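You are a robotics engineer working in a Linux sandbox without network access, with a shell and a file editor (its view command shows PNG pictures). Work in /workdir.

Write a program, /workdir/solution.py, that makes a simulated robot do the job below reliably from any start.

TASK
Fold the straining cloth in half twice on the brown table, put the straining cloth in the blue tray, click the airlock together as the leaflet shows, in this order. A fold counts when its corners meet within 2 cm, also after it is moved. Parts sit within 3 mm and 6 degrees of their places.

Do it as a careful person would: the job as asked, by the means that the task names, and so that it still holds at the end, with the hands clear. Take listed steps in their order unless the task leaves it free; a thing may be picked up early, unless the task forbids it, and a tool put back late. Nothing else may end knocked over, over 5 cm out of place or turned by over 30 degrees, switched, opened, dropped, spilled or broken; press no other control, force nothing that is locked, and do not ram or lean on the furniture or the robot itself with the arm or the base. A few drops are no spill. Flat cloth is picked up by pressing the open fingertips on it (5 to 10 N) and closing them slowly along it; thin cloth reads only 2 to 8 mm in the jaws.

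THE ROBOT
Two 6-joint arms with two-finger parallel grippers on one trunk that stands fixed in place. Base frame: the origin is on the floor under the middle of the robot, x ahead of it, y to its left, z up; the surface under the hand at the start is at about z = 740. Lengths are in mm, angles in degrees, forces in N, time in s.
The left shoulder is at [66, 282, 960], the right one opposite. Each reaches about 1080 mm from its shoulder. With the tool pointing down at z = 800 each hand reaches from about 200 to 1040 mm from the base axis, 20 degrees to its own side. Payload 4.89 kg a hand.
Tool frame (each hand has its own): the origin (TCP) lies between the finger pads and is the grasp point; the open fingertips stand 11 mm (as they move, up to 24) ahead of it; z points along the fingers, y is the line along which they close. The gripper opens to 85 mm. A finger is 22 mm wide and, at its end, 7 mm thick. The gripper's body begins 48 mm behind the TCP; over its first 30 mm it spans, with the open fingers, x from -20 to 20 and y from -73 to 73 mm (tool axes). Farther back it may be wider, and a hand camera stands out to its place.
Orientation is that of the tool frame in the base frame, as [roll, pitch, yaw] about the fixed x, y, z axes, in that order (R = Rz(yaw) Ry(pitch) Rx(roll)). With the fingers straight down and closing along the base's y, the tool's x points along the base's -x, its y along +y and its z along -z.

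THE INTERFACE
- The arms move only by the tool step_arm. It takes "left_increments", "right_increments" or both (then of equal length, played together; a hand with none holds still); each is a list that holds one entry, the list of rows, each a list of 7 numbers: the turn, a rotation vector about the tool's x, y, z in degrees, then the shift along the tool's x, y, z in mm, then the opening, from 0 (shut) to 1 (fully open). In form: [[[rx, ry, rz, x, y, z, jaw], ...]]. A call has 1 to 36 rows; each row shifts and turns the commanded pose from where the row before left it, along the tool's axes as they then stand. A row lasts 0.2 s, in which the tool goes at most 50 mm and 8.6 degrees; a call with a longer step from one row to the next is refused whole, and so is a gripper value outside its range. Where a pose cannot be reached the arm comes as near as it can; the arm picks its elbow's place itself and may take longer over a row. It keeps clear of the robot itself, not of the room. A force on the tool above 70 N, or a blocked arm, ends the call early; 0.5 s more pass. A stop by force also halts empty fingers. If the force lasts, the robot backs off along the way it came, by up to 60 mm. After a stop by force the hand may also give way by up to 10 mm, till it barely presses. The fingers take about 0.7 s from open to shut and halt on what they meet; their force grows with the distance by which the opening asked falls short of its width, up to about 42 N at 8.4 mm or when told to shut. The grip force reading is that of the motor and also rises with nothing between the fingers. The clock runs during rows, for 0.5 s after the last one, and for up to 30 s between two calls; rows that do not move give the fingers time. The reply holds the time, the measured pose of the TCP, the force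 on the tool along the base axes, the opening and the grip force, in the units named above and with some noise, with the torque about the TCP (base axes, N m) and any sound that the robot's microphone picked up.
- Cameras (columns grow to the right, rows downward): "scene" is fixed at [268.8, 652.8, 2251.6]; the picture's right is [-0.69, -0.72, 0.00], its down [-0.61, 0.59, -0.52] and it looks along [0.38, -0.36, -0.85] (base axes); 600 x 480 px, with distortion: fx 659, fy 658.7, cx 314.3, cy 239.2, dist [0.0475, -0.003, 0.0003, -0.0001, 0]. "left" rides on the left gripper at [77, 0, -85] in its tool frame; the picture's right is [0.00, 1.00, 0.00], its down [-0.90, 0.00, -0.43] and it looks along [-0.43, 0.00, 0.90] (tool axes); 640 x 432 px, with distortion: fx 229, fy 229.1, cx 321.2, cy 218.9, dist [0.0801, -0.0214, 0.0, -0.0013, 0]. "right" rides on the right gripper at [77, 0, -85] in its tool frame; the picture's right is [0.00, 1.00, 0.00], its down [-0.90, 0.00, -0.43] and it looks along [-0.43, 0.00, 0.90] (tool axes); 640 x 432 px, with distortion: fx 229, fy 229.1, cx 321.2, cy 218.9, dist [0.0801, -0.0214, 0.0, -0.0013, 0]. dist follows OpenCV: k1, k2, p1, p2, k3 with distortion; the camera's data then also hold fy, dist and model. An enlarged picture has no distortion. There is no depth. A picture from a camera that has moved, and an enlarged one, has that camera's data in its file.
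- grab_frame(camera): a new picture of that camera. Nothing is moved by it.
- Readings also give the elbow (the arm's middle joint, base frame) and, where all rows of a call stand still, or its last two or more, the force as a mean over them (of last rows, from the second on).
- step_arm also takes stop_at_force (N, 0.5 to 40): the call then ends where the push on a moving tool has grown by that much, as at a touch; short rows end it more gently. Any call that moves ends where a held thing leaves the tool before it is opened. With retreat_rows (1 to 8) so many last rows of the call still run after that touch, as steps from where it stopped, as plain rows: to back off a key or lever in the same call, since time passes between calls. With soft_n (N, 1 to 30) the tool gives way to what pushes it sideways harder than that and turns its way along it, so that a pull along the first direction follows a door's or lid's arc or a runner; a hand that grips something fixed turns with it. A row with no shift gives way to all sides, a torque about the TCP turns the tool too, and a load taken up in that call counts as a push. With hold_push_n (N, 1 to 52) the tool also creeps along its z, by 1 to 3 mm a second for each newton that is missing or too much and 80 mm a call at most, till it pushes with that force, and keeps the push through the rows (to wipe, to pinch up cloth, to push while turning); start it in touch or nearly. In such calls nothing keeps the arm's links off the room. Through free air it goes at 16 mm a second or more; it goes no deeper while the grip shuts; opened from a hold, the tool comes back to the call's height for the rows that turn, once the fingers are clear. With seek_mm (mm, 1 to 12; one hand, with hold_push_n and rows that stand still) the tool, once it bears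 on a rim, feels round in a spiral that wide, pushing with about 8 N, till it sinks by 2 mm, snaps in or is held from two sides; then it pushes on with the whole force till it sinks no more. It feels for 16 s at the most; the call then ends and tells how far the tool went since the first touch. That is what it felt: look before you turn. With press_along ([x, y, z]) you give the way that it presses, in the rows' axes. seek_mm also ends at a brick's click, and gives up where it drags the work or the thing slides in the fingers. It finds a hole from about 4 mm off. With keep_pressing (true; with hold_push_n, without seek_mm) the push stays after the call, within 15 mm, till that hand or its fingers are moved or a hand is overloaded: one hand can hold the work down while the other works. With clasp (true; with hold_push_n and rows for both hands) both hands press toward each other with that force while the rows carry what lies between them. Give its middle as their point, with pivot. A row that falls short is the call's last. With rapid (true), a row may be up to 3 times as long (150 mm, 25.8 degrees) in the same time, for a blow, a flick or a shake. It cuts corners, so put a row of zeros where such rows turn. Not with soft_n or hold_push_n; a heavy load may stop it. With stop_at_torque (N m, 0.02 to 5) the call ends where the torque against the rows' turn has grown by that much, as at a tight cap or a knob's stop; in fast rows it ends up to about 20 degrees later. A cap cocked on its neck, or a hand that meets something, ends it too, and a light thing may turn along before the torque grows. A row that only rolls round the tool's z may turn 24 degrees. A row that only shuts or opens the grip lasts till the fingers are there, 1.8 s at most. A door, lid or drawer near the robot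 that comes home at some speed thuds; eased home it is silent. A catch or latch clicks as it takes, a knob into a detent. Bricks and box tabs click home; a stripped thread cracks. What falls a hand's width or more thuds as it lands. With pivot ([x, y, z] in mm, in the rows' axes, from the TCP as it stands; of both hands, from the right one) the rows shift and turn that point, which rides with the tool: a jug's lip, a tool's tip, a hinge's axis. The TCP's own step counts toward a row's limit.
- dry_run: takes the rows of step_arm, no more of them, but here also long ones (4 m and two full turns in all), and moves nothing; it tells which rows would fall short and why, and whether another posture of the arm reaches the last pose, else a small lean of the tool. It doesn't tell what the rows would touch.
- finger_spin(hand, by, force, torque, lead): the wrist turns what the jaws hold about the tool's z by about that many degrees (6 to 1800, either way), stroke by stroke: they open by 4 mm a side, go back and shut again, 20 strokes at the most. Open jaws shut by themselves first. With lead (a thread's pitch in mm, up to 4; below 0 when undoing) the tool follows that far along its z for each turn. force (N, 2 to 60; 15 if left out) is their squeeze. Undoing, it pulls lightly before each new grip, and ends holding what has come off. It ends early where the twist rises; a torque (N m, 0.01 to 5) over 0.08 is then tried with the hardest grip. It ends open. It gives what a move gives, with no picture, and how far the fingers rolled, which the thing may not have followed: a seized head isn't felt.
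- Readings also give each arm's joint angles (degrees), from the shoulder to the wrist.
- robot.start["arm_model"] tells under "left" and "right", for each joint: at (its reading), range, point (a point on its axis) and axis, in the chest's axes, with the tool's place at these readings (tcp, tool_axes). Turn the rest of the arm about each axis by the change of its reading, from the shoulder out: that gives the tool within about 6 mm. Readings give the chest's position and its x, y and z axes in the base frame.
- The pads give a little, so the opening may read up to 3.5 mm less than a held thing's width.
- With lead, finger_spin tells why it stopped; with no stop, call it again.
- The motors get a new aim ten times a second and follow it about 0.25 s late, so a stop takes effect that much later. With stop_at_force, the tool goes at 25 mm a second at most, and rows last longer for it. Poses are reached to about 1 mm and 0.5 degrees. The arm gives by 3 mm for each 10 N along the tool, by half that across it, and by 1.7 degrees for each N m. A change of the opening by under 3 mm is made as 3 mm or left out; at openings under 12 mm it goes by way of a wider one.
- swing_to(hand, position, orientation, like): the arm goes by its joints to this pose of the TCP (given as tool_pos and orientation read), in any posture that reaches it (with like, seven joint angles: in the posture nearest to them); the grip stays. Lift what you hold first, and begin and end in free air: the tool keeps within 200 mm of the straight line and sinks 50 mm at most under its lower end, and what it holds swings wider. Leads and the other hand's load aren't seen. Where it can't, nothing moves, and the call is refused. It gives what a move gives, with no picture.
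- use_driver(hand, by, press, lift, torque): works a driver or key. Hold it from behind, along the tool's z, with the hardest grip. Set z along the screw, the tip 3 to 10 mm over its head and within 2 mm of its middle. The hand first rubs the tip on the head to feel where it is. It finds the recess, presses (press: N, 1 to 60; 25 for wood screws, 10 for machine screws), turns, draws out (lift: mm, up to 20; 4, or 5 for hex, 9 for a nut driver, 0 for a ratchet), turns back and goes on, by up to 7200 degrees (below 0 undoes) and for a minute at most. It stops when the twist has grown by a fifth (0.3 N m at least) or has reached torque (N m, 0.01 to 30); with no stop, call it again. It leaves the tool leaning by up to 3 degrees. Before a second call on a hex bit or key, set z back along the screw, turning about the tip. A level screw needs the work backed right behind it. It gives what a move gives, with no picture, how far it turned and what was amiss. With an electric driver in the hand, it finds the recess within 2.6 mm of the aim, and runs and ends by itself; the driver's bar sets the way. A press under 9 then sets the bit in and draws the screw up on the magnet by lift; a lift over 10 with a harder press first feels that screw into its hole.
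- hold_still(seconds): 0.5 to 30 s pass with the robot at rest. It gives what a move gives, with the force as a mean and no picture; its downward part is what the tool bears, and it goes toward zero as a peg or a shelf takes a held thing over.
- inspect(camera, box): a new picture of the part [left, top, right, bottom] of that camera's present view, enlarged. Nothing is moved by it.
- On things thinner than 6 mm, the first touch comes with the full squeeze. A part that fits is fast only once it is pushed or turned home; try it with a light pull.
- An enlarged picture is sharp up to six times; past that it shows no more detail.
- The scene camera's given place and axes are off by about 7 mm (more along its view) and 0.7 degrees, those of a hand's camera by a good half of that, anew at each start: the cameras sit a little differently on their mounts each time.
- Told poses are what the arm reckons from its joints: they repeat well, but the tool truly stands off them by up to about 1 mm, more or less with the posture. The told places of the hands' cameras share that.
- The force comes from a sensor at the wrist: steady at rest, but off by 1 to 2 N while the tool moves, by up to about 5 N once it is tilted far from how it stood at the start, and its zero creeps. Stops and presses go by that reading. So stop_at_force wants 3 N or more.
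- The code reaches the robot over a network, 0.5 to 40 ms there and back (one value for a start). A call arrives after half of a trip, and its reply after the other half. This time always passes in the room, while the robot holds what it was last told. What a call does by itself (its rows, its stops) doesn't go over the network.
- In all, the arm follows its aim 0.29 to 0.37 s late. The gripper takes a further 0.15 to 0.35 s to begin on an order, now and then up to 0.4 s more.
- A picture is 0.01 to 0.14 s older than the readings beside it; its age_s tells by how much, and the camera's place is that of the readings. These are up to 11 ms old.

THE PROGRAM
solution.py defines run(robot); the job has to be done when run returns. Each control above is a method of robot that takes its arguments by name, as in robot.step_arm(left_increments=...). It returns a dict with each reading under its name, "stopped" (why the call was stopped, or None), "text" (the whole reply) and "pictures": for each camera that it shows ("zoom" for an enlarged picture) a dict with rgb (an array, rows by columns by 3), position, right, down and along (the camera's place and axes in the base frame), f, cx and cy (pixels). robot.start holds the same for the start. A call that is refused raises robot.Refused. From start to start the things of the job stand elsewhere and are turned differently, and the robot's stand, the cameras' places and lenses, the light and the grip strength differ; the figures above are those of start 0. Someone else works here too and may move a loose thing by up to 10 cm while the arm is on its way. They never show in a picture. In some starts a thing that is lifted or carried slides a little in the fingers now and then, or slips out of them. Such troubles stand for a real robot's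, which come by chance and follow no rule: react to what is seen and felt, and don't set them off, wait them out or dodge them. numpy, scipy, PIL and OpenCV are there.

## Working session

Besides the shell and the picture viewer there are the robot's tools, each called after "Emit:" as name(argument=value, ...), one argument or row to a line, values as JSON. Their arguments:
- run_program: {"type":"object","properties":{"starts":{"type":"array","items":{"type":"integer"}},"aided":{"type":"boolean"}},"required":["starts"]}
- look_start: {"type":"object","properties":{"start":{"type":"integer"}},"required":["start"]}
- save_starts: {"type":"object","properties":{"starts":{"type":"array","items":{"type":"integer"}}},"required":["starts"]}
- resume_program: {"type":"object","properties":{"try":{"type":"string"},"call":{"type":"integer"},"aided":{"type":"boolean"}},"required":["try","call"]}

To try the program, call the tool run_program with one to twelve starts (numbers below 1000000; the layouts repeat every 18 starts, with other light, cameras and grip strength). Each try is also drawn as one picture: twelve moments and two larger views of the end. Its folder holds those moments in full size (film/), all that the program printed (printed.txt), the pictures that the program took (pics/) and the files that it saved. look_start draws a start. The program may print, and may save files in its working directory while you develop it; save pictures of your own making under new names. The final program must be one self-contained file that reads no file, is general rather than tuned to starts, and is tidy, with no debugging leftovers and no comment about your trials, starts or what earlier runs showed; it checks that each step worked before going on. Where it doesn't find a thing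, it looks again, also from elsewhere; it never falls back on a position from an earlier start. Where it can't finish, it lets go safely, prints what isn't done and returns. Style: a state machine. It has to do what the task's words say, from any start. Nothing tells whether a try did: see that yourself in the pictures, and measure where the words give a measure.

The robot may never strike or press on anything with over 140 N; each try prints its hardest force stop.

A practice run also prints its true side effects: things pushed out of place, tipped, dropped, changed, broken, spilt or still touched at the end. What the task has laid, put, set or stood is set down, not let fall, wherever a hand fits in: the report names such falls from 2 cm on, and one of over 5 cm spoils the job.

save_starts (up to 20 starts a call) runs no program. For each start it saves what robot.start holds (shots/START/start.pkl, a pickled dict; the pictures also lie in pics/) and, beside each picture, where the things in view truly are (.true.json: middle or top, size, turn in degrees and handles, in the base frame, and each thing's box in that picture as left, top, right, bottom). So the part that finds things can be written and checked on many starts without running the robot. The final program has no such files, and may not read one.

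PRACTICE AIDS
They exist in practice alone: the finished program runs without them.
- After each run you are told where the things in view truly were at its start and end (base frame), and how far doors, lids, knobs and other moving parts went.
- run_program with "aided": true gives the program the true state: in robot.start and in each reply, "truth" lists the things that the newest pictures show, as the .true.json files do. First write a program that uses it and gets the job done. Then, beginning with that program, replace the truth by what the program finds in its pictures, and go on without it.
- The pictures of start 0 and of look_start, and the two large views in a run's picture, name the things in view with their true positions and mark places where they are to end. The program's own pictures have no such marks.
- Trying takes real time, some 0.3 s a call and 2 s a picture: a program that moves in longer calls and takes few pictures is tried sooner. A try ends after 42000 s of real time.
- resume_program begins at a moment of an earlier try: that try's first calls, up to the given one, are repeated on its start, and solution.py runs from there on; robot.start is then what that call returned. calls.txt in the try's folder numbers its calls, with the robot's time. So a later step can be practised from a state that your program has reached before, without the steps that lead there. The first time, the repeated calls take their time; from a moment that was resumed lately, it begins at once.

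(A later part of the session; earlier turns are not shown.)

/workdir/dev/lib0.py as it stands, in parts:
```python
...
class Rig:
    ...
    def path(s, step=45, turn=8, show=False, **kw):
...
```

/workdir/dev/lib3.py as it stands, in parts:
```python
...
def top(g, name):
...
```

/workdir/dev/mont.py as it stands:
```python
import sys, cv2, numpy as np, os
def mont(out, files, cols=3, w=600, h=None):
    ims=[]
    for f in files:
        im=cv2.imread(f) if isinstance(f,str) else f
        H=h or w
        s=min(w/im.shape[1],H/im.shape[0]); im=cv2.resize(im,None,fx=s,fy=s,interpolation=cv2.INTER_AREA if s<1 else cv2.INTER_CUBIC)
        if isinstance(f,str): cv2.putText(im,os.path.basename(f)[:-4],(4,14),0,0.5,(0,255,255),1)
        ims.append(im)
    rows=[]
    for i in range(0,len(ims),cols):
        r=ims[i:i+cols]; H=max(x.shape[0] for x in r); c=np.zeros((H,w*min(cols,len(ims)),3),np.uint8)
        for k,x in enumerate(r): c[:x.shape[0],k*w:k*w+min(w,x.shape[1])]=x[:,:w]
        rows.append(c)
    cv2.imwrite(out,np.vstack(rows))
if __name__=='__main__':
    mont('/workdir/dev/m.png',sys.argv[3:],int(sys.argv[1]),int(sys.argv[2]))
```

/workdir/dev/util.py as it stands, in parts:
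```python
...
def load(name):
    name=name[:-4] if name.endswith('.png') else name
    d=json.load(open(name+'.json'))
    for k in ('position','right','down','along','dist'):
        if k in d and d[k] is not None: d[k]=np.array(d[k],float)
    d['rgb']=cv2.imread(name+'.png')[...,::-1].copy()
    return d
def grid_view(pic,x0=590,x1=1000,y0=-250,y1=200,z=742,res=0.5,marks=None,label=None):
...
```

View /workdir/dev/m.png

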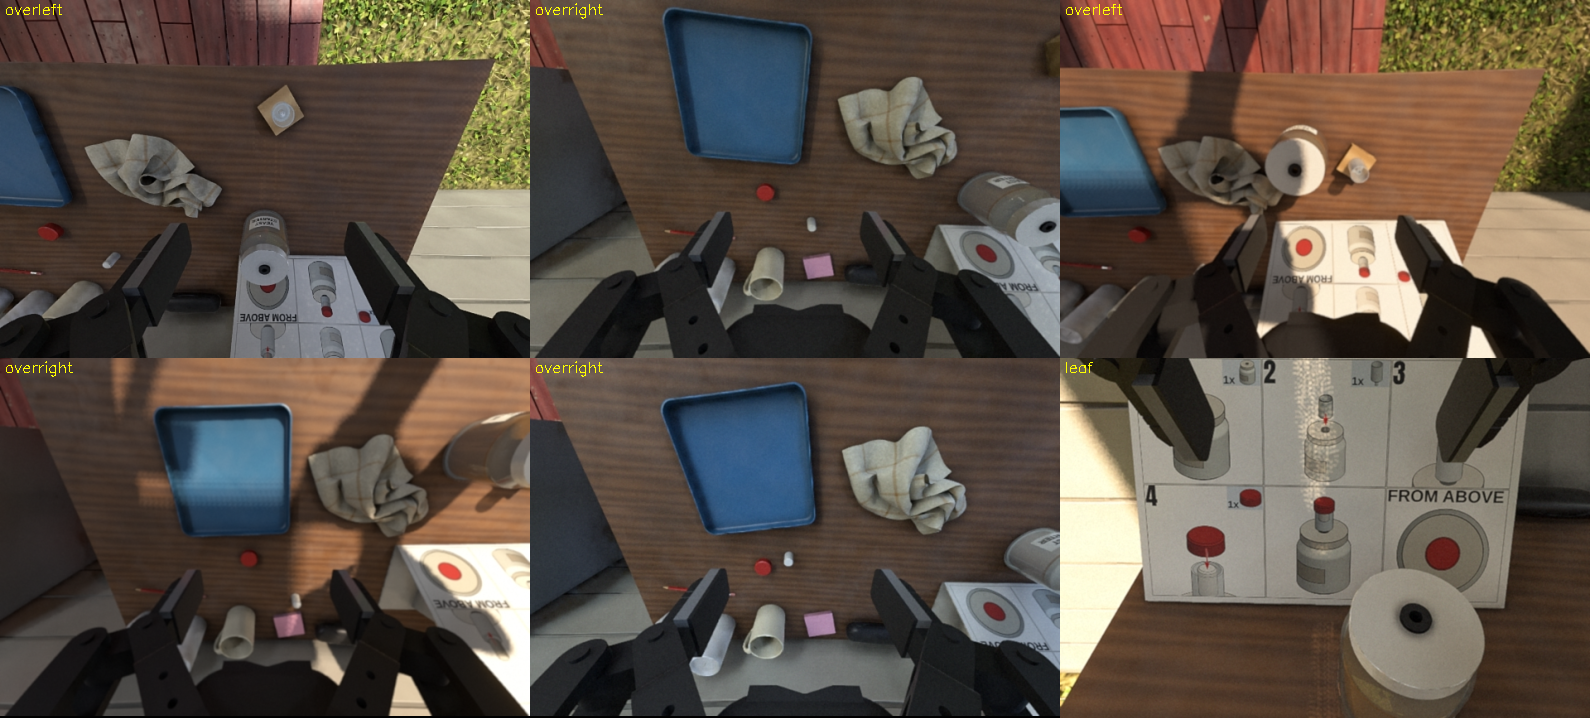

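```bash
cd /workdir/runs/012_start110; cat log.txt | cut -c1-220 | head -70; python3 ../../dev/mont.py 4 400 g1al.png g1cl.png f1hang.png f1bl.png f1br.png f1pl.png f1top.png rotop.png g2al.png f2bl.png f2br.png f2pl.png f2top.png thang.png tp.png ttop.png
```

```text
tow1 pressed t=92.1 rt=31 l: [684, 139, 737] F=[-0.8, 0.0, 4.9] w=56.4 g=0.9 r: [684, -96, 737] F=[-0.8, 1.0, 3.7] w=56.4 g=0.4
tow1 slid t=93.8 rt=48 l: [626, 132, 737] F=[1.8, 0.1, 4.8] w=56.4 g=0.7 r: [626, -102, 737] F=[1.5, 0.6, 3.9] w=56.4 g=1.1
    g1al [[579, 182, 735], [845, 171, 742], [847, -157, 750], [577, -152, 735]]
    g1ar [[579, 182, 735], [845, 171, 742], [847, -157, 750], [577, -152, 735]]
g1 closed t=102.3 rt=93 l: [594, 167, 741] F=[-13.7, 0.6, -4.8] w=1.5 g=49.2 r: [595, -136, 741] F=[-14.2, 2.8, -0.5] w=2.4 g=50.0
    g1cl [[581, 183, 748], [845, 171, 742], [845, -158, 750], [577, -151, 750]]
    g1cr [[581, 183, 748], [845, 171, 742], [845, -158, 750], [577, -151, 750]]
f1 hangs t=105.4 rt=132 l: [546, 169, 1092] F=[0.3, -0.2, -0.8] w=1.5 g=50.0 r: [546, -138, 1092] F=[-0.4, 0.9, -0.4] w=1.5 g=50.1
f1hang [[545.0, 185.0, 1107.0], [582.0, 168.0, 778.0], [561.0, -157.0, 776.0], [546.0, -152.0, 1112.0]]
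    f1bl [[690, 182, 842], [619, 164, 741], [634, -169, 741], [688, -152, 845]]
    f1br [[690, 182, 842], [619, 164, 741], [634, -169, 741], [688, -152, 845]]
    f1pl [[629, 166, 764], [619, 164, 741], [634, -169, 741], [640, -168, 767]]
    f1pr [[629, 166, 764], [619, 164, 741], [634, -169, 741], [640, -168, 767]]
f1 released t=119.0 rt=265 l: [599, 149, 758] F=[1.2, 0.2, -1.8] w=15.6 g=0.0 r: [613, -156, 757] F=[0.7, 1.3, -0.1] w=14.5 g=0.1
f1top [[613.0, 164.0, 741.0], [619.0, 164.0, 741.0], [633.0, -169.0, 741.0], [633.0, -169.0, 742.0]] open 0.51 top 756.0 area 0.55
   sides [6, 333, 1, 334] diag [334, 333] corners [([782, 179], 96), ([619, 161], 83), ([637, -170], 85), ([802, -164], 85)]
f1 GAPS [1, 6, 333, 333, 334, 334] top 756.0
strip [711.57067871   2.65003967] 171.10385131835938 346.1719665527344 3.14666485786438
turn pressed t=129.2 rt=297 l: [727, 116, 737] F=[-1.2, 0.2, 5.9] w=56.4 g=1.4 r: [681, -112, 738] F=[-1.5, -0.2, 4.5] w=56.4 g=0.2
turn slid t=134.3 rt=346 l: [667, 30, 737] F=[0.6, 1.2, 2.8] w=56.4 g=0.0 r: [891, -31, 738] F=[-1.5, -1.4, 4.9] w=56.4 g=1.0
rotop [[610.0, -79.0, 741.0], [611.0, -73.0, 741.0], [944.0, -82.0, 741.0], [944.0, -82.0, 741.0]] open 0.51 top 756.0 area 0.55
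   sides [6, 333, 0, 334] diag [334, 333] corners [([955, 79], 87), ([615, 82], 85), ([614, -81], 81), ([945, -86], 82)]
rot GAPS [0, 6, 333, 333, 334, 334] top 756.0
end [611.67803274   2.06461508] 169.8773972036169 -1.0
tow2 pressed t=143.3 rt=400 l: [640, 330, 987] F=[-0.3, -0.3, -0.5] w=85.2 g=0.0 r: [660, 0, 729] F=[-0.7, -0.1, 5.5] w=85.7 g=0.8
tow2 slid t=144.6 rt=418 l: [640, 330, 987] F=[-0.3, -0.4, -0.3] w=85.2 g=0.0 r: [625, 0, 729] F=[1.2, 0.4, 4.9] w=85.2 g=0.1
dry 0 every row is in reach
    g2al [[577, -80, 737], [580, -74, 733], [913, -80, 741], [913, -79, 742]]
    g2ar [[577, -80, 737], [580, -74, 733], [913, -80, 741], [913, -79, 742]]
g2 closed t=154.8 rt=476 l: [595, 67, 744] F=[-11.5, 0.8, 5.3] w=2.0 g=49.7 r: [595, -67, 741] F=[-14.6, 0.8, -1.4] w=3.2 g=49.8
    g2cl [[576, -82, 751], [579, -74, 748], [904, -78, 741], [905, -77, 742]]
    g2cr [[576, -82, 751], [579, -74, 748], [904, -78, 741], [905, -77, 742]]
    f2bl [[687, -81, 877], [686, -73, 875], [811, -78, 741], [812, -77, 742]]
    f2br [[687, -81, 877], [686, -73, 875], [811, -78, 741], [812, -77, 742]]
lean back 22.000000000000007
    f2pl [[798, -74, 770], [796, -66, 768], [811, -78, 741], [811, -77, 744]]
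    f2pr [[798, -74, 770], [796, -66, 768], [811, -78, 741], [811, -77, 744]]
f2 released t=165.8 rt=662 l: [814, 75, 780] F=[-0.4, 0.3, 0.1] w=21.9 g=0.0 r: [815, -60, 780] F=[-0.3, -0.4, -0.2] w=21.9 g=0.0
f2top [[823.0, -72.0, 743.0], [821.0, -64.0, 748.0], [811.0, -78.0, 741.0], [812.0, -77.0, 742.0]] open 0.27 top 758.0 area 0.28
   sides [10, 19, 2, 12] diag [14, 17] corners [([822, 91], 84), ([657, 91], 85), ([661, -81], 84), ([825, -76], 73)]
f2 GAPS [2, 10, 12, 14, 17, 19] top 758.0
tow3 pressed t=174.6 rt=702 l: [641, 330, 986] F=[0.0, -0.1, -0.3] w=85.2 g=0.1 r: [715, 5, 730] F=[-2.0, 0.3, 5.7] w=85.7 g=1.3
tow3 slid t=176.4 rt=733 l: [641, 330, 986] F=[0.0, -0.1, -0.4] w=85.2 g=0.0 r: [633, 0, 730] F=[0.8, 0.9, 3.1] w=85.2 g=1.0
    g3ar [[742, -78, 743], [740, -70, 747], [731, -83, 741], [731, -82, 742]]
g3 closed t=185.1 rt=787 l: [641, 330, 986] F=[0.0, -0.2, -0.4] w=85.2 g=0.1 r: [595, 0, 743] F=[-11.2, -0.6, -0.3] w=3.6 g=49.5
    g3cr [[738, -76, 743], [734, -69, 747], [728, -83, 741], [728, -82, 742]]
thang [[624.0, -63.0, 782.0], [637.0, -57.0, 787.0], [603.0, -68.0, 789.0], [616.0, -68.0, 787.0]]
    tp [[706, -400, 745], [731, -396, 745], [706, -407, 745], [709, -405, 745]]
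tray GAPS [2, 7, 7, 24, 25, 26] top 762.0
[[706.0, -400.0, 745.0], [731.0, -396.0, 745.0], [707.0, -407.0, 745.0], [709.0, -406.0, 745.0]]
```

View /workdir/dev/m.png

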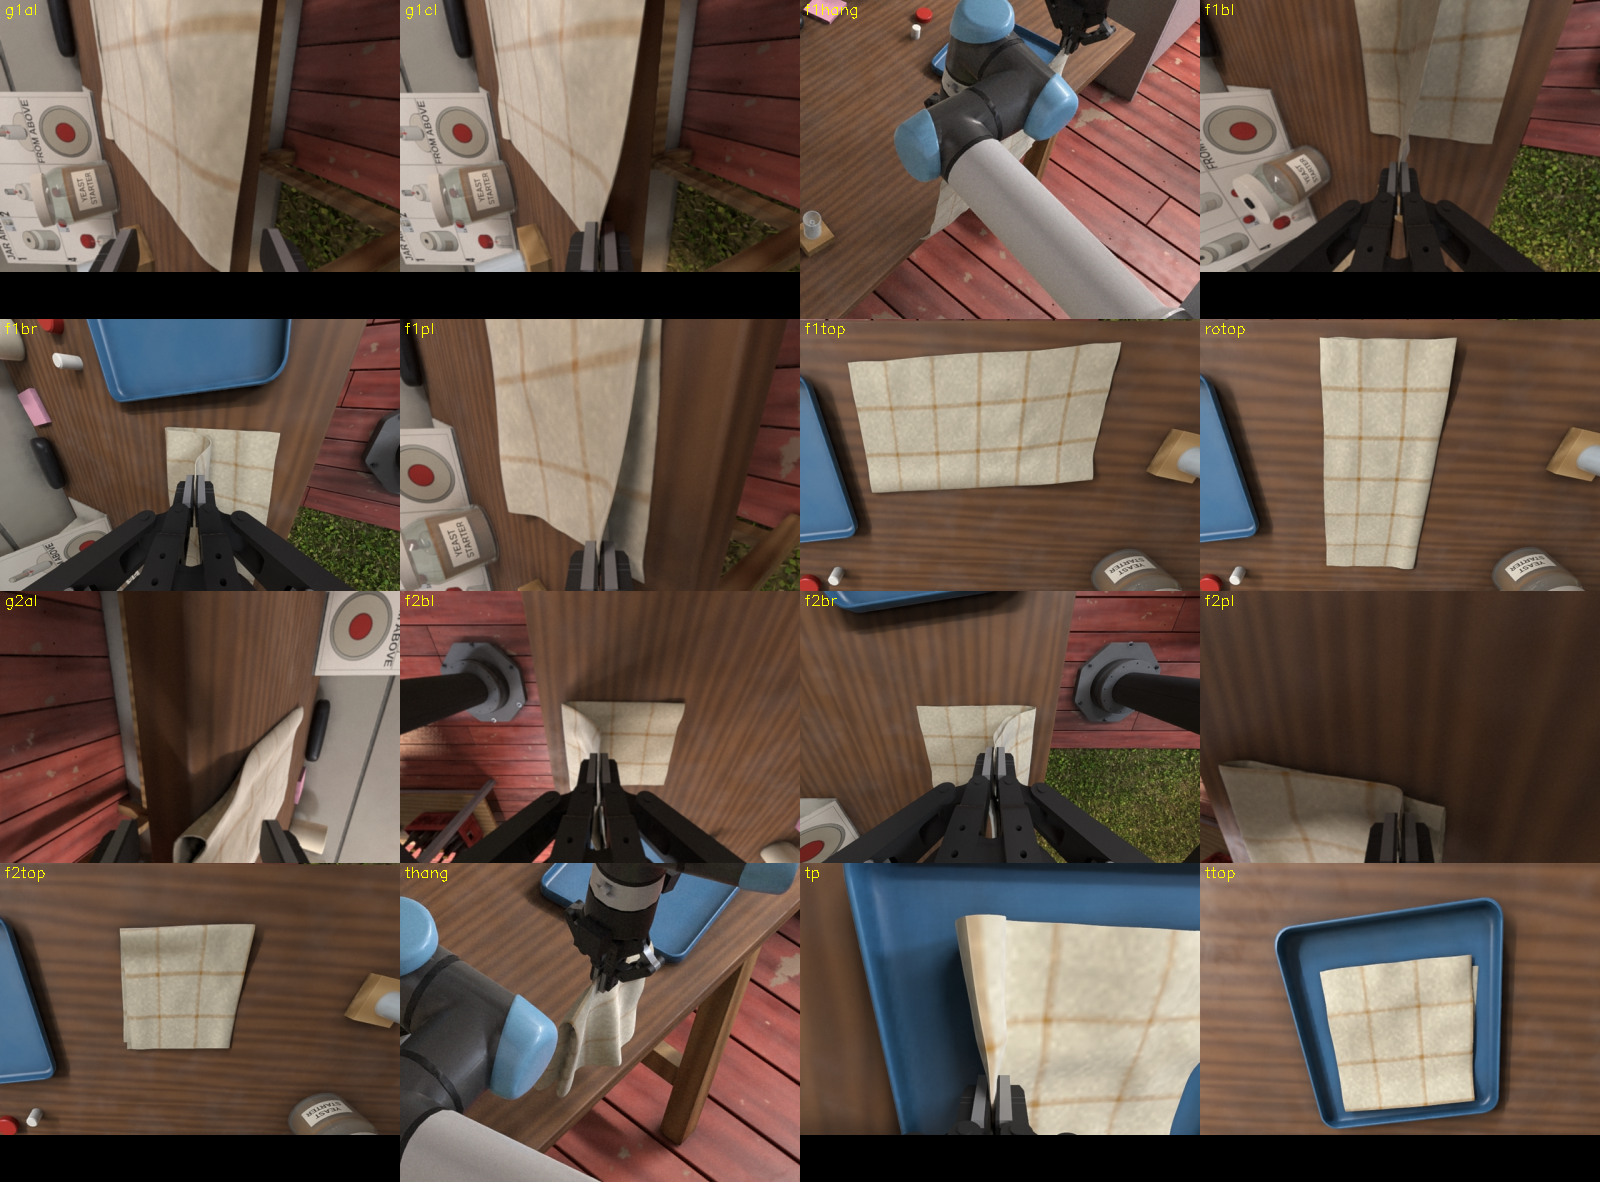

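```bash
cd /workdir; grep -h "hangs" runs/00[579]_*/log.txt | awk '{print $1,$3}' | sort | uniq -c | sort -rn | head -3; grep -h "hangs" runs/00[579]_*/log.txt | grep -E "w=(0\.|1\.[0-2])" | cut -c1-200 | head; python3 - <<'E'
import sys; sys.path.insert(0,'dev')
from util import *
import glob
fs=sorted(glob.glob('runs/009_*/d[234]top.png'))+sorted(glob.glob('runs/009_*/d1top.png'))[:4]
print(len(fs))
ims=[grid_view(load(f),560,1000,-230,230,res=1.4,label=f[9:-7]) for f in fs[:30]]
mont('dev/m.png',ims,6,300)
E
```

```text
      3 d1 span=350
      3 d1 span=229
      3 d1 span=225
d3 hangs span=353 turn=-85 t=106.7 rt=1264 l: [544, 174, 1091] F=[-0.7, -0.7, 0.2] w=0.0 g=0.1 r: [547, -189, 1093] F=[0.3, 0.3, 0.0] w=2.1 g=51.2
21
```

View /workdir/dev/m.png

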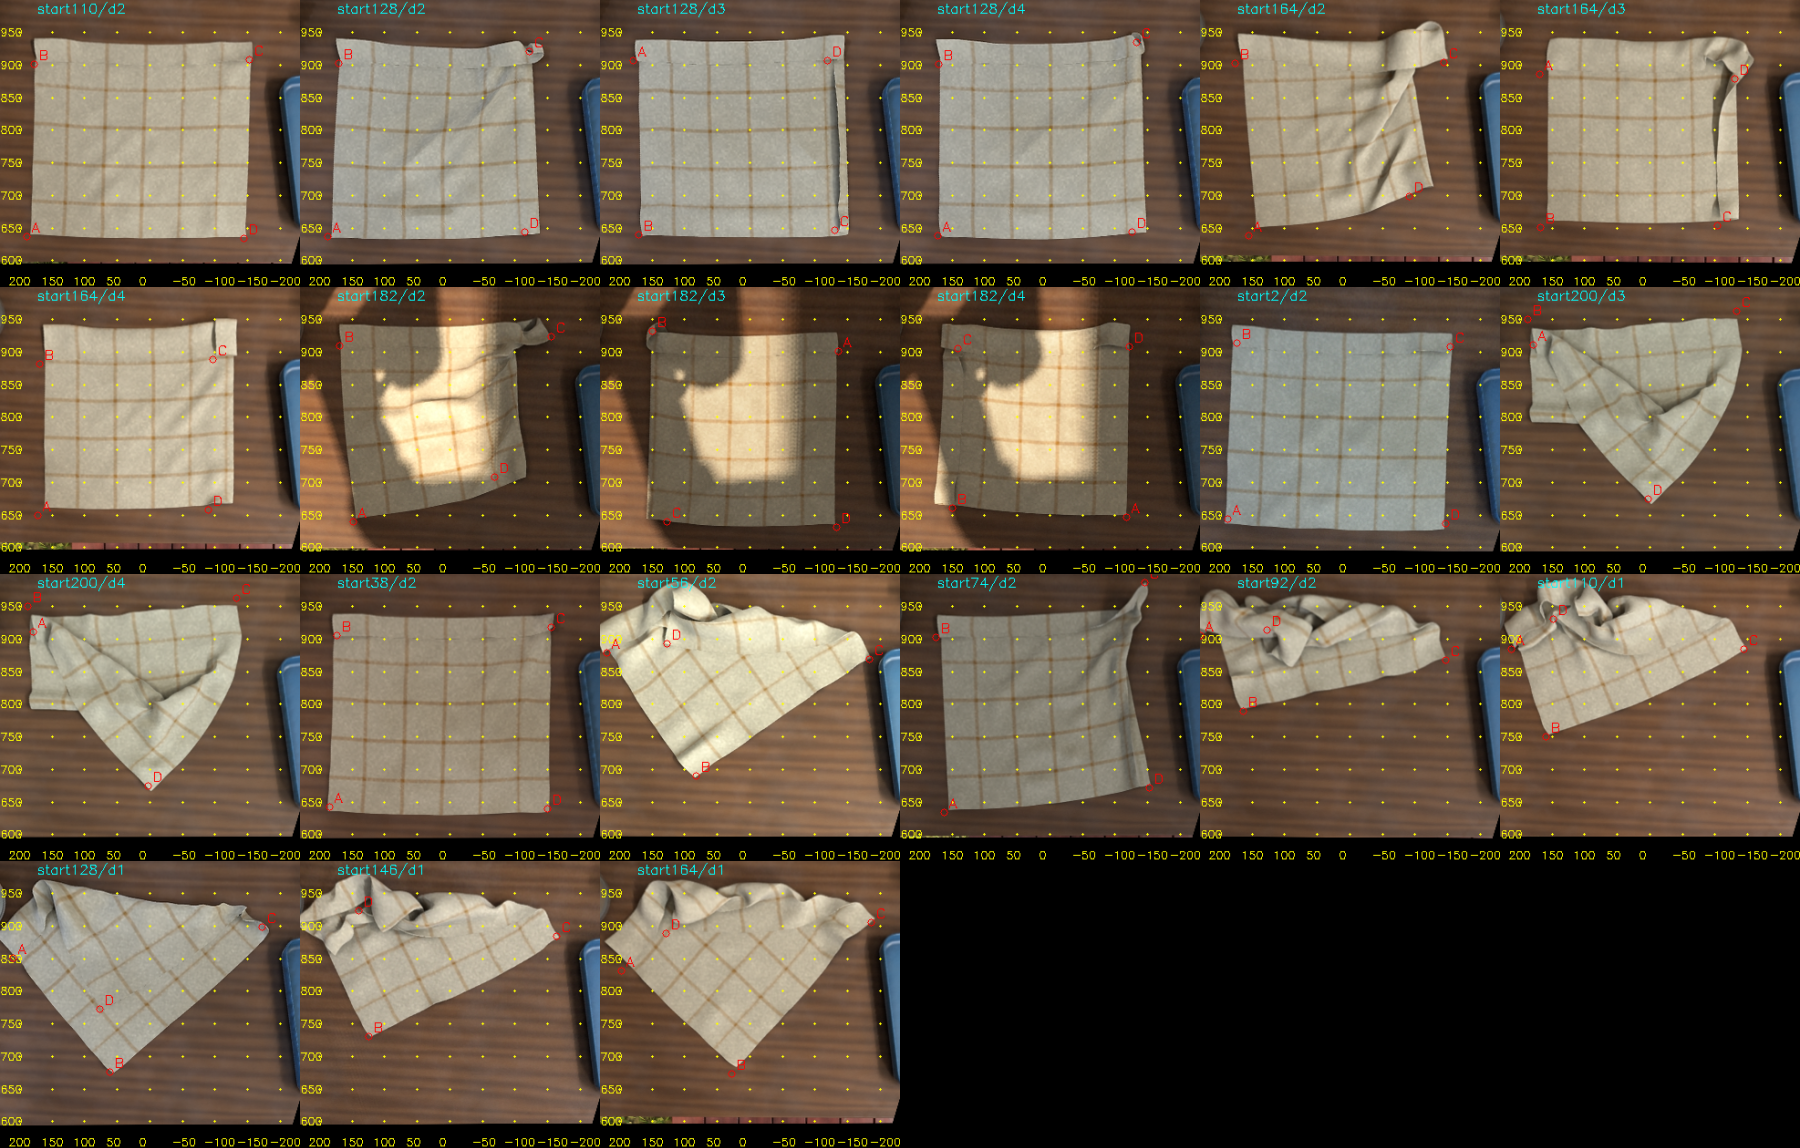

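```bash
cd /workdir/runs; for s in 3 4; do echo == $s; grep -v "^     t=" 008_start$s/log.txt | sed 's/airlock //g; s/\.0\b//g' | grep -E "touch|seek|done|poke|pushed|free|TEXT" | cut -c1-330 | sed 's/jar=[^;]*;//' ; done | head -70; cd 008_start4;  python3 ../../dev/mont.py 6 290 jar0.png jar-90.png chamber.png ch_held.png ch_over.png ch_done.png bell.png bell_spot.png bell_over.png bell_free.png bell_done.png cap.png cap_spot.png cap_over.png cap_done.png ../008_start9/chamber.png ../008_start9/ch_done.png ../008_start9/bell_done.png
```

```text
== 3
touch  bell=[1020, -190, 756] z=[740, 772] tilt=0; chamber=[921, 196, 941] z=[906, 975] tilt=0; cap=[933, -301, 748] z=[740, 756] tilt=0; block=[663, 226, 752] z=[740, 764] tilt=0;
    TEXT ["left joints allow a turn about the tool's z of: [180, -170]"]
seek  bell=[1020, -190, 756] z=[740, 772] tilt=0; chamber=[920, 195, 899] z=[864, 933] tilt=0; cap=[933, -301, 748] z=[740, 756] tilt=0; block=[663, 226, 752] z=[740, 764] tilt=0;
    TEXT ["left joints allow a turn about the tool's z of: [180, -170]", 'the left tool went since the first touch: [-3.4, -0.3, -23.1]', 'stopped in row 5 (left hand): it sank and bears again, or is held from two sides; the commanded pose is now the measured one']
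chamber done  bell=[1020, -190, 756] z=[740, 772] tilt=0; chamber=[920, 195, 899] z=[864, 933] tilt=0; cap=[933, -301, 748] z=[740, 756] tilt=0; block=[663, 226, 752] z=[740, 764] tilt=0;
bell touch  bell=[904, 185, 949] z=[933, 965] tilt=0; chamber=[920, 195, 899] z=[864, 933] tilt=0; cap=[933, -301, 748] z=[740, 756] tilt=0; block=[663, 226, 752] z=[740, 764] tilt=0;
    TEXT ["left joints allow a turn about the tool's z of: [180, -170]", "stopped in row 11 (left hand): the force on the tool changed by as much as was asked; the commanded pose now lies on the row's line, as far along as the tool got"]
    TEXT ["left joints allow a turn about the tool's z of: [180, -170]", 'heard: thud, thud, thud']
bell free  bell=[754, 20, 751] z=[737, 765] tilt=90; chamber=[920, 195, 899] z=[864, 933] tilt=0; cap=[933, -301, 748] z=[740, 756] tilt=0; block=[663, 226, 752] z=[740, 764] tilt=0;
bell poke  bell=[754, 20, 751] z=[737, 765] tilt=90; chamber=[920, 195, 899] z=[864, 933] tilt=0; cap=[933, -301, 748] z=[740, 756] tilt=0; block=[663, 226, 752] z=[740, 764] tilt=0;
    TEXT ["left joints allow a turn about the tool's z of: [180, -160]", "stopped in row 20 (left hand): the force on the tool changed by as much as was asked; the commanded pose now lies on the row's line, as far along as the tool got"]
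bell pushed  bell=[754, 20, 751] z=[737, 765] tilt=90; chamber=[920, 195, 899] z=[864, 933] tilt=0; cap=[933, -301, 748] z=[740, 756] tilt=0; block=[663, 226, 752] z=[740, 764] tilt=0;
    TEXT ["left joints allow a turn about the tool's z of: [180, -160]"]
bell done  bell=[754, 20, 751] z=[737, 765] tilt=90; chamber=[920, 195, 899] z=[864, 933] tilt=0; cap=[933, -301, 748] z=[740, 756] tilt=0; block=[663, 226, 752] z=[740, 764] tilt=0;
cap touch  bell=[754, 20, 751] z=[737, 765] tilt=90; chamber=[920, 195, 899] z=[864, 933] tilt=0; cap=[910, 191, 941] z=[933, 949] tilt=1; block=[663, 226, 752] z=[740, 764] tilt=0;
    TEXT ["left joints allow a turn about the tool's z of: [180, -170]", "stopped in row 14 (left hand): the force on the tool changed by as much as was asked; the commanded pose now lies on the row's line, as far along as the tool got"]
cap seek  bell=[754, 20, 751] z=[737, 765] tilt=90; chamber=[918, 196, 899] z=[863, 935] tilt=4; cap=[907, 191, 940] z=[930, 950] tilt=6; block=[663, 226, 752] z=[740, 764] tilt=0;
    TEXT ["left joints allow a turn about the tool's z of: [180, -160]", 'the left tool went since the first touch: [-4.2, -0.2, -1.2]']
    TEXT ["left joints allow a turn about the tool's z of: [180, -160]", 'heard: thud, thud']
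cap free  bell=[754, 20, 751] z=[737, 765] tilt=90; chamber=[716, 260, 757] z=[736, 778] tilt=90; cap=[787, 78, 748] z=[740, 756] tilt=180; block=[663, 226, 752] z=[740, 764] tilt=0;
cap poke  bell=[754, 20, 751] z=[737, 765] tilt=90; chamber=[716, 260, 757] z=[736, 778] tilt=90; cap=[787, 78, 748] z=[740, 756] tilt=180; block=[663, 226, 752] z=[740, 764] tilt=0;
    TEXT ["left joints allow a turn about the tool's z of: [180, -160]"]
cap pushed  bell=[754, 20, 751] z=[737, 765] tilt=90; chamber=[716, 260, 757] z=[736, 778] tilt=90; cap=[787, 78, 748] z=[740, 756] tilt=180; block=[663, 226, 752] z=[740, 764] tilt=0;
    TEXT ["left joints allow a turn about the tool's z of: [180, -160]"]
cap done  bell=[754, 20, 751] z=[737, 765] tilt=90; chamber=[733, 273, 757] z=[734, 780] tilt=90; cap=[787, 78, 748] z=[740, 756] tilt=180; block=[663, 226, 752] z=[740, 764] tilt=0;
== 4
touch  bell=[1075, -145, 756] z=[740, 772] tilt=0; chamber=[933, 281, 918] z=[883, 952] tilt=0; cap=[975, -296, 748] z=[740, 756] tilt=0; block=[729, 138, 752] z=[740, 764] tilt=0;
    TEXT ["left joints allow a turn about the tool's z of: [170, -170]", "stopped in row 10 (left hand): the force on the tool changed by as much as was asked; the commanded pose now lies on the row's line, as far along as the tool got"]
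seek  bell=[1075, -145, 756] z=[740, 772] tilt=0; chamber=[932, 278, 887] z=[852, 922] tilt=1; cap=[975, -296, 748] z=[740, 756] tilt=0; block=[729, 138, 752] z=[740, 764] tilt=0;
    TEXT ["left joints allow a turn about the tool's z of: [170, -170]", 'the left tool went since the first touch: [-0.6, -2.3, -1]']
chamber done  bell=[1075, -145, 756] z=[740, 772] tilt=0; chamber=[932, 278, 887] z=[852, 921] tilt=0; cap=[975, -296, 748] z=[740, 756] tilt=0; block=[729, 138, 752] z=[740, 764] tilt=0;
bell touch  bell=[925, 274, 937] z=[921, 954] tilt=1; chamber=[933, 278, 887] z=[852, 921] tilt=0; cap=[975, -296, 748] z=[740, 756] tilt=0; block=[729, 138, 752] z=[740, 764] tilt=0;
    TEXT ["left joints allow a turn about the tool's z of: [170, -170]", "stopped in row 11 (left hand): the force on the tool changed by as much as was asked; the commanded pose now lies on the row's line, as far along as the tool got"]
    TEXT ["left joints allow a turn about the tool's z of: [170, -170]"]
bell free  bell=[936, 280, 927] z=[906, 947] tilt=57; chamber=[932, 278, 887] z=[852, 921] tilt=0; cap=[975, -296, 748] z=[740, 756] tilt=0; block=[729, 138, 752] z=[740, 764] tilt=0;
bell poke  bell=[936, 280, 927] z=[906, 947] tilt=57; chamber=[932, 278, 887] z=[852, 921] tilt=0; cap=[975, -296, 748] z=[740, 756] tilt=0; block=[729, 138, 752] z=[740, 764] tilt=0;
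    TEXT ["left joints allow a turn about the tool's z of: [170, -170]", "stopped in row 14 (left hand): the force on the tool changed by as much as was asked; the commanded pose now lies on the row's line, as far along as the tool got"]
bell pushed  bell=[936, 280, 927] z=[906, 947] tilt=57; chamber=[932, 278, 887] z=[852, 921] tilt=0; cap=[975, -296, 748] z=[740, 756] tilt=0; block=[729, 138, 752] z=[740, 764] tilt=0;
    TEXT ["left joints allow a turn about the tool's z of: [170, -170]", 'heard: snap']
bell done  bell=[936, 280, 925] z=[905, 946] tilt=58; chamber=[933, 278, 886] z=[851, 920] tilt=0; cap=[975, -296, 748] z=[740, 756] tilt=0; block=[729, 138, 752] z=[740, 764] tilt=0;
cap touch  bell=[936, 280, 925] z=[905, 945] tilt=58; chamber=[933, 278, 886] z=[851, 920] tilt=0; cap=[933, 280, 938] z=[924, 951] tilt=16; block=[729, 138, 752] z=[740, 764] tilt=0;
    TEXT ["left joints allow a turn about the tool's z of: [170, -170]", "stopped in row 3 (left hand): the force on the tool changed by as much as was asked; the commanded pose now lies on the row's line, as far along as the tool got"]
cap seek  bell=[932, 274, 927] z=[906, 948] tilt=54; chamber=[930, 274, 887] z=[852, 923] tilt=2; cap=[931, 275, 938] z=[926, 950] tilt=13; block=[729, 138, 752] z=[740, 764] tilt=0;
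    TEXT ["left joints allow a turn about the tool's z of: [170, -170]", 'the left tool went since the first touch: [-1.9, -5.3, 0]']
    TEXT ["left joints allow a turn about the tool's z of: [170, -170]", 'heard: thud']
cap free  bell=[936, 280, 926] z=[906, 946] tilt=58; chamber=[933, 278, 886] z=[851, 920] tilt=0; cap=[972, 437, 748] z=[740, 756] tilt=0; block=[729, 138, 752] z=[740, 764] tilt=0;
cap poke  bell=[936, 280, 926] z=[906, 946] tilt=58; chamber=[933, 278, 886] z=[851, 920] tilt=0; cap=[972, 437, 748] z=[740, 756] tilt=0; block=[729, 138, 752] z=[740, 764] tilt=0;
    TEXT ["left joints allow a turn about the tool's z of: [170, -170]", "stopped in row 7 (left hand): the force on the tool changed by as much as was asked; the commanded pose now lies on the row's line, as far along as the tool got"]
cap pushed  bell=[936, 280, 926] z=[906, 946] tilt=58; chamber=[933, 278, 886] z=[851, 920] tilt=0; cap=[972, 437, 748] z=[740, 756] tilt=0; block=[729, 138, 752] z=[740, 764] tilt=0;
    TEXT ["left joints allow a turn about the tool's z of: [170, -170]"]
cap done  bell=[936, 281, 925] z=[905, 946] tilt=58; chamber=[933, 278, 886] z=[851, 920] tilt=0; cap=[972, 437, 748] z=[740, 756] tilt=0; block=[729, 138, 752] z=[740, 764] tilt=0;
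```

View /workdir/dev/m.png

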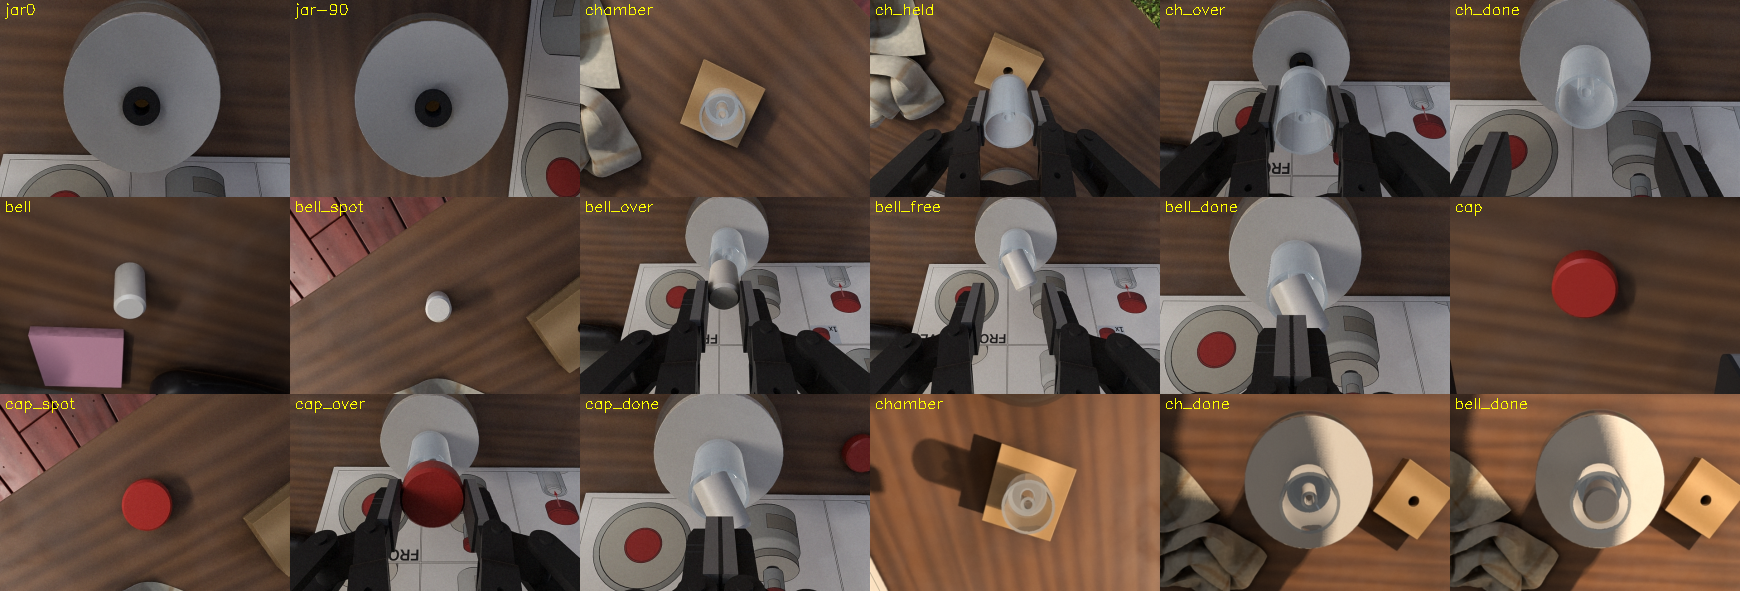

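```bash
cd /workdir/runs; for s in 2 9; do echo == $s; sed 's/airlock //g; s/\.0\b//g' 008_start$s/log.txt | python3 -c "
import sys,re
L=sys.stdin.read().split('\n')
for i,l in enumerate(L):
    m=re.match(r'(\w+ ?\w*) +(?=\w+=\[)',l)
    if m and re.search('touch|seek|done|poke|pushed|free|gripped|open',m.group(1)):
        k='bell' if 'bell' in m.group(1) else 'cap' if 'cap' in m.group(1) else 'chamber'
        a=re.search(k+r'=[^;]*',l).group(0); b=re.search(r'l: .*?g=\S+',L[i+1]).group(0)
        t=L[i+2] if 'TEXT' in L[i+2] else ''
        print(m.group(1),a,b,*re.findall(r'heard: [a-z, ]+|first touch: \[[^\]]*\]',t))
"; done; cd ..; python3 - <<'E'
import json,numpy as np
for s in range(18):
    T={}
    for c in ('scene','left','right'):
        for t in json.load(open(f'shots/{s}/pics/000_{c}.true.json'))['things']: T[t['name']]=t
    f=lambda n:(tuple(int(v) for v in T[n]['centre'][:2]) if n in T else None)
    print(s,'tab',T['brown table']['top'],T['brown table']['yaw'],'tray',f('blue tray'),int((T['blue tray']['yaw']+45)%90-45),'jar',f('starter jar'),'ch',f('airlock chamber'),'bell',f('airlock bell'),'cap',f('airlock cap'),'cloth',f('straining cloth'))
E
```

```text
== 2
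gripped chamber=[742, 295, 781] z=[747, 816] tilt=0 l: [742, 296, 782] F=[-0.4, -0.3, 0.9] w=33.5 g=30.2
touch chamber=[935, 280, 917] z=[883, 952] tilt=0 l: [934, 279, 903] F=[0, -0.3, 1.5] w=33.5 g=29.6
seek chamber=[935, 277, 886] z=[851, 920] tilt=0 l: [936, 277, 870] F=[-3.6, -0.4, 4.1] w=32.8 g=24.5 first touch: [1.3, -2.6, -32.8] heard: snap
chamber done chamber=[935, 277, 886] z=[851, 920] tilt=0 l: [935, 277, 952] F=[-0.1, 0.1, 0.4] w=60.1 g=0.1
bell gripped bell=[957, -250, 756] z=[740, 772] tilt=0 l: [620, 330, 986] F=[0.1, 0.3, 0.6] w=60.1 g=0
bell touch bell=[675, -47, 756] z=[740, 772] tilt=0 l: [928, 277, 927] F=[-0.1, -0.2, 0.8] w=16 g=0
bell open bell=[675, -47, 756] z=[740, 772] tilt=0 l: [928, 277, 927] F=[-0.2, -0.2, 0.8] w=36.3 g=0.1
bell free bell=[675, -47, 756] z=[740, 772] tilt=0 l: [929, 277, 956] F=[-0.2, 0, 0.3] w=36.3 g=0
bell poke bell=[675, -47, 756] z=[740, 772] tilt=0 l: [935, 277, 908] F=[-0.2, -0.3, 1] w=0 g=31.1
bell pushed bell=[675, -47, 756] z=[740, 772] tilt=0 l: [935, 277, 907] F=[-2, 0.1, 29.6] w=0 g=31
bell done bell=[675, -47, 756] z=[740, 772] tilt=0 l: [934, 277, 941] F=[0, -0.1, 0.3] w=0 g=30.9
cap gripped cap=[984, -310, 748] z=[740, 756] tilt=0 l: [620, 329, 986] F=[0.4, 0.1, 0.3] w=60.5 g=0.1
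cap touch cap=[935, 279, 928] z=[920, 936] tilt=0 l: [936, 279, 923] F=[0, 0.3, 1.8] w=39.8 g=26.9
cap seek cap=[936, 277, 921] z=[913, 929] tilt=0 l: [936, 277, 874] F=[-3.7, -0.6, 5.2] w=38.6 g=24.1 first touch: [0, -1.8, -48.9] heard: snap
cap open cap=[936, 277, 921] z=[913, 929] tilt=0 l: [936, 277, 874] F=[-0.1, 0.5, 1] w=55.8 g=0.2
cap free cap=[935, 277, 921] z=[913, 929] tilt=0 l: [937, 277, 903] F=[-0.2, 0.2, 0.4] w=55.8 g=0.1
cap poke cap=[935, 277, 921] z=[913, 929] tilt=0 l: [936, 277, 903] F=[2.3, -0.8, 1.2] w=38.2 g=41.2
cap pushed cap=[935, 277, 921] z=[913, 929] tilt=0 l: [937, 277, 903] F=[5.3, -1.1, 30.4] w=38.2 g=40.5
cap done cap=[932, 278, 966] z=[958, 974] tilt=1 l: [934, 278, 947] F=[-0.3, 0.2, 0.4] w=38.2 g=40.8
== 9
gripped chamber=[759, 258, 781] z=[747, 816] tilt=0 l: [759, 258, 781] F=[0.1, 1.2, 1.2] w=34 g=34.7
touch chamber=[732, 147, 918] z=[884, 953] tilt=0 l: [732, 147, 901] F=[0.9, 0.3, 0.5] w=33.7 g=27.8
seek chamber=[731, 147, 887] z=[852, 921] tilt=0 l: [732, 147, 866] F=[0.6, 0.7, 3.4] w=32.8 g=26.8 first touch: [-0.3, 0.3, -35.1]
chamber done chamber=[731, 147, 887] z=[852, 921] tilt=0 l: [776, 146, 985] F=[0.8, 0.3, 0.9] w=85.2 g=0.1
bell gripped bell=[1077, -153, 756] z=[740, 772] tilt=0 l: [621, 331, 986] F=[0.6, 0.1, 0.4] w=60.4 g=0.1
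bell touch bell=[732, 147, 915] z=[899, 931] tilt=0 l: [732, 147, 921] F=[0.4, 1, 2] w=20.1 g=21.8
bell open bell=[732, 147, 915] z=[899, 931] tilt=0 l: [732, 147, 921] F=[0.3, 0.6, 1.7] w=36 g=0
bell free bell=[732, 147, 907] z=[891, 923] tilt=0 l: [732, 147, 951] F=[0.9, 0.1, 1] w=36 g=0.1
bell poke bell=[732, 147, 907] z=[891, 923] tilt=0 l: [731, 147, 923] F=[0.3, -0.4, 2.3] w=0 g=36.8
bell pushed bell=[732, 147, 907] z=[891, 923] tilt=0 l: [732, 147, 922] F=[-3.2, 0.4, 30] w=0 g=37.2
bell done bell=[732, 147, 907] z=[891, 923] tilt=0 l: [776, 147, 984] F=[0.7, 0.3, 0.5] w=85.2 g=0.1
cap gripped cap=[954, -271, 748] z=[740, 756] tilt=0 l: [620, 329, 986] F=[0.1, 0.9, 0.6] w=60.4 g=0.1
cap touch cap=[731, 147, 924] z=[915, 932] tilt=1 l: [731, 147, 919] F=[0.4, 0, 2.1] w=38.8 g=24.1
cap seek cap=[727, 151, 924] z=[916, 933] tilt=0 l: [728, 150, 919] F=[4.2, -4.3, 10.1] w=38.8 g=24.6 first touch: [-3.5, 3.6, 0.8]
cap open cap=[727, 151, 924] z=[916, 933] tilt=0 l: [728, 150, 920] F=[0, 0, 0.9] w=55.3 g=0
cap free cap=[731, 147, 924] z=[916, 932] tilt=0 l: [727, 152, 944] F=[0.9, 0.1, 0.5] w=55.3 g=0
cap poke cap=[731, 147, 924] z=[916, 932] tilt=0 l: [731, 147, 931] F=[0.2, 0.3, 1.7] w=0 g=36.7
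cap pushed cap=[731, 147, 924] z=[916, 932] tilt=0 l: [732, 147, 929] F=[-3.2, 0.9, 29] w=0 g=37.1 heard: snap
cap done cap=[731, 147, 922] z=[914, 930] tilt=0 l: [776, 147, 986] F=[-0.2, 0, 0.2] w=85.2 g=0
0 tab [918.0, -25.0, 740.0] -90.0 tray (795, -273) 2 jar (919, 266) ch (798, 217) bell (883, -92) cap (969, -310) cloth (805, -14)Traceback (most recent call last):
  File "<stdin>", line 7, in <module>
KeyError: 'blue tray'
```

```bash
cd /workdir; python3 - <<'E'
import json,numpy as np
for s in range(18):
    T={}
    for c in ('scene','left','right'):
        for t in json.load(open(f'shots/{s}/pics/000_{c}.true.json'))['things']: T[t['name']]=t
    f=lambda n:(tuple(int(v) for v in T[n].get('centre',T[n].get('top'))[:2]) if n in T else None)
    tr=T.get('blue tray') or T.get('tray')
    print(s,T['brown table']['top'],T['brown table']['yaw'],'tray',f(tr['name']) if tr else None,int((tr['yaw']+45)%90-45) if tr else None,'jar',f('starter jar'),'ch',f('airlock chamber'),'bell',f('airlock bell'),'cap',f('airlock cap'),'cloth',f('straining cloth'))
import pickle
st=pickle.load(open('shots/3/start.pkl','rb')); print([k for k in st]); print({k:v for k,v in st['pictures']['left'].items() if k!='rgb'}); print(st['arm_model']['left']['range'])
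E
cat runs/008_start3/bell.json | cut -c1-500
```

```text
0 [918.0, -25.0, 740.0] -90.0 tray (795, -273) 2 jar (919, 266) ch (798, 217) bell (883, -92) cap (969, -310) cloth (805, -14)
1 [918.0, -25.0, 740.0] -90.0 tray (732, -316) 3 jar (867, 297) ch (809, 147) bell (882, -201) cap (969, -294) cloth (805, -14)
2 [918.0, -25.0, 740.0] -90.0 tray (769, -320) 7 jar (935, 277) ch (742, 295) bell (957, -250) cap (984, -310) cloth (805, -14)
{"position": [899.2, -219.0, 946.7], "right": [-0.2322, 0.9726, 0.0023], "down": [0.7329, 0.1733, 0.6578], "along": [0.6394, 0.1545, -0.7531], "f": 768.1, "cx": 298.9, "cy": 310.9, "age_s": 0.077, "truth": [{"name": "straining cloth", "centre": [805.0, -14.0, 760.0], "corners": [[828.0, 99.0, 741.0], [703.0, -26.0, 767.0], [734.0, -150.0, 745.0], [895.0, 36.0, 754.0]], "top_z": 806.0, "own_corners": [[813.0, 72.0, 741.0], [895.0, 36.0, 754.0], [722.0, -89.0, 741.0], [772.0, 51.0, 749.0]], "lies_Traceback (most recent call last):
  File "<stdin>", line 8, in <module>
KeyError: 'brown table'
```

```bash
cd /workdir; python3 - <<'E'
import json,numpy as np
for s in range(18):
    T={}
    for c in ('scene','left','right'):
        for t in json.load(open(f'shots/{s}/pics/000_{c}.true.json'))['things']: T[t['name']]=t
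    f=lambda n:(tuple(int(v) for v in T[n].get('centre',T[n].get('top'))[:2]) if n in T else None)
    tr=T.get('blue tray') or T.get('tray')
    print(s,f('brown table'),'tray',f(tr['name']) if tr else None,int((tr['yaw']+45)%90-45) if tr else None,'jar',f('starter jar'),'ch',f('airlock chamber'),'bell',f('airlock bell'),'cap',f('airlock cap'),f('straining cloth'))
import pickle
st=pickle.load(open('shots/3/start.pkl','rb')); print([k for k in st]); print({k:v for k,v in st['pictures']['left'].items() if k!='rgb'}); print(st['arm_model']['left']['range'])
E
```

```text
0 (918, -25) tray (795, -273) 2 jar (919, 266) ch (798, 217) bell (883, -92) cap (969, -310) (805, -14)
1 (918, -25) tray (732, -316) 3 jar (867, 297) ch (809, 147) bell (882, -201) cap (969, -294) (805, -14)
2 (918, -25) tray (769, -320) 7 jar (935, 277) ch (742, 295) bell (957, -250) cap (984, -310) (805, -14)
3 None tray (736, -326) -5 jar (934, 195) ch (663, 226) bell (1020, -190) cap (933, -301) (805, -14)
4 (918, -25) tray (791, -305) 0 jar (933, 280) ch (729, 138) bell (1075, -145) cap (975, -296) (805, -14)
5 (918, -25) tray (759, -331) 20 jar (856, 265) ch (713, 221) bell (921, -99) cap (963, -319) (805, -14)
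6 (918, -25) tray (787, -336) 2 jar (872, 275) ch (741, 232) bell (1065, -206) cap (949, -271) (805, -14)
7 None tray (791, -272) 2 jar (855, 267) ch (704, 136) bell (942, -174) cap (1015, -297) (805, -14)
8 (918, -25) tray (784, -301) 10 jar (892, 163) ch (689, 148) bell (882, -95) cap (1002, -282) (805, -14)
9 (918, -25) tray (773, -298) 2 jar (731, 147) ch (759, 258) bell (1077, -153) cap (954, -271) (805, -14)
10 (918, -25) tray (763, -295) 5 jar (947, 258) ch (781, 160) bell (917, -112) cap (993, -290) (805, -14)
11 (918, -25) tray (742, -301) 0 jar (902, 295) ch (730, 199) bell (917, -167) cap (1013, -307) (805, -14)
12 (918, -25) tray (764, -309) 8 jar (868, 297) ch (732, 254) bell (903, -92) cap (958, -268) (805, -14)
13 (918, -25) tray (780, -293) -10 jar (899, 303) ch (671, 156) bell (876, -87) cap (954, -296) (805, -14)
14 (918, -25) tray (742, -318) -3 jar (903, 182) ch (745, 277) bell (883, -114) cap (1069, -167) (805, -14)
15 (918, -25) tray (799, -272) 0 jar (900, 303) ch (723, 222) bell (987, -86) cap (978, -311) (805, -14)
16 (918, -25) tray (744, -329) 2 jar (946, 267) ch (694, 209) bell (859, -102) cap (958, -281) (805, -14)
17 (918, -25) tray (799, -301) -1 jar (882, 235) ch (663, 174) bell (999, -103) cap (962, -300) (805, -14)
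['stopped', 'text', 'time_s', 'left_tool_pos', 'left_orientation', 'left_contact_force', 'left_torque', 'left_width', 'left_gripper_force', 'left_joint angles', 'left_elbow', 'right_tool_pos', 'right_orientation', 'right_contact_force', 'right_torque', 'right_width', 'right_gripper_force', 'right_joint angles', 'right_elbow', 'chest position', 'chest axes', 'pictures', 'arm_model']
{'position': array([ 598.4,  219.3, 1132.4]), 'right': array([8.0e-04, 1.0e+00, 1.7e-03]), 'down': array([ 0.9038, -0.0014,  0.4279]), 'along': array([ 0.4279,  0.0012, -0.9038]), 'f': 229.0, 'cx': 321.2, 'cy': 218.9, 'fy': 229.1, 'dist': array([ 0.0801, -0.0214,  0.    , -0.0013,  0.    ]), 'model': 'radial', 'age_s': 0.074}
[[-170.0, 170.0], [-95.0, 112.0], [0.0, 0.0], [2.0, 164.0], [-66.0, 273.0], [-170.0, 170.0], [-175.0, 175.0]]
```

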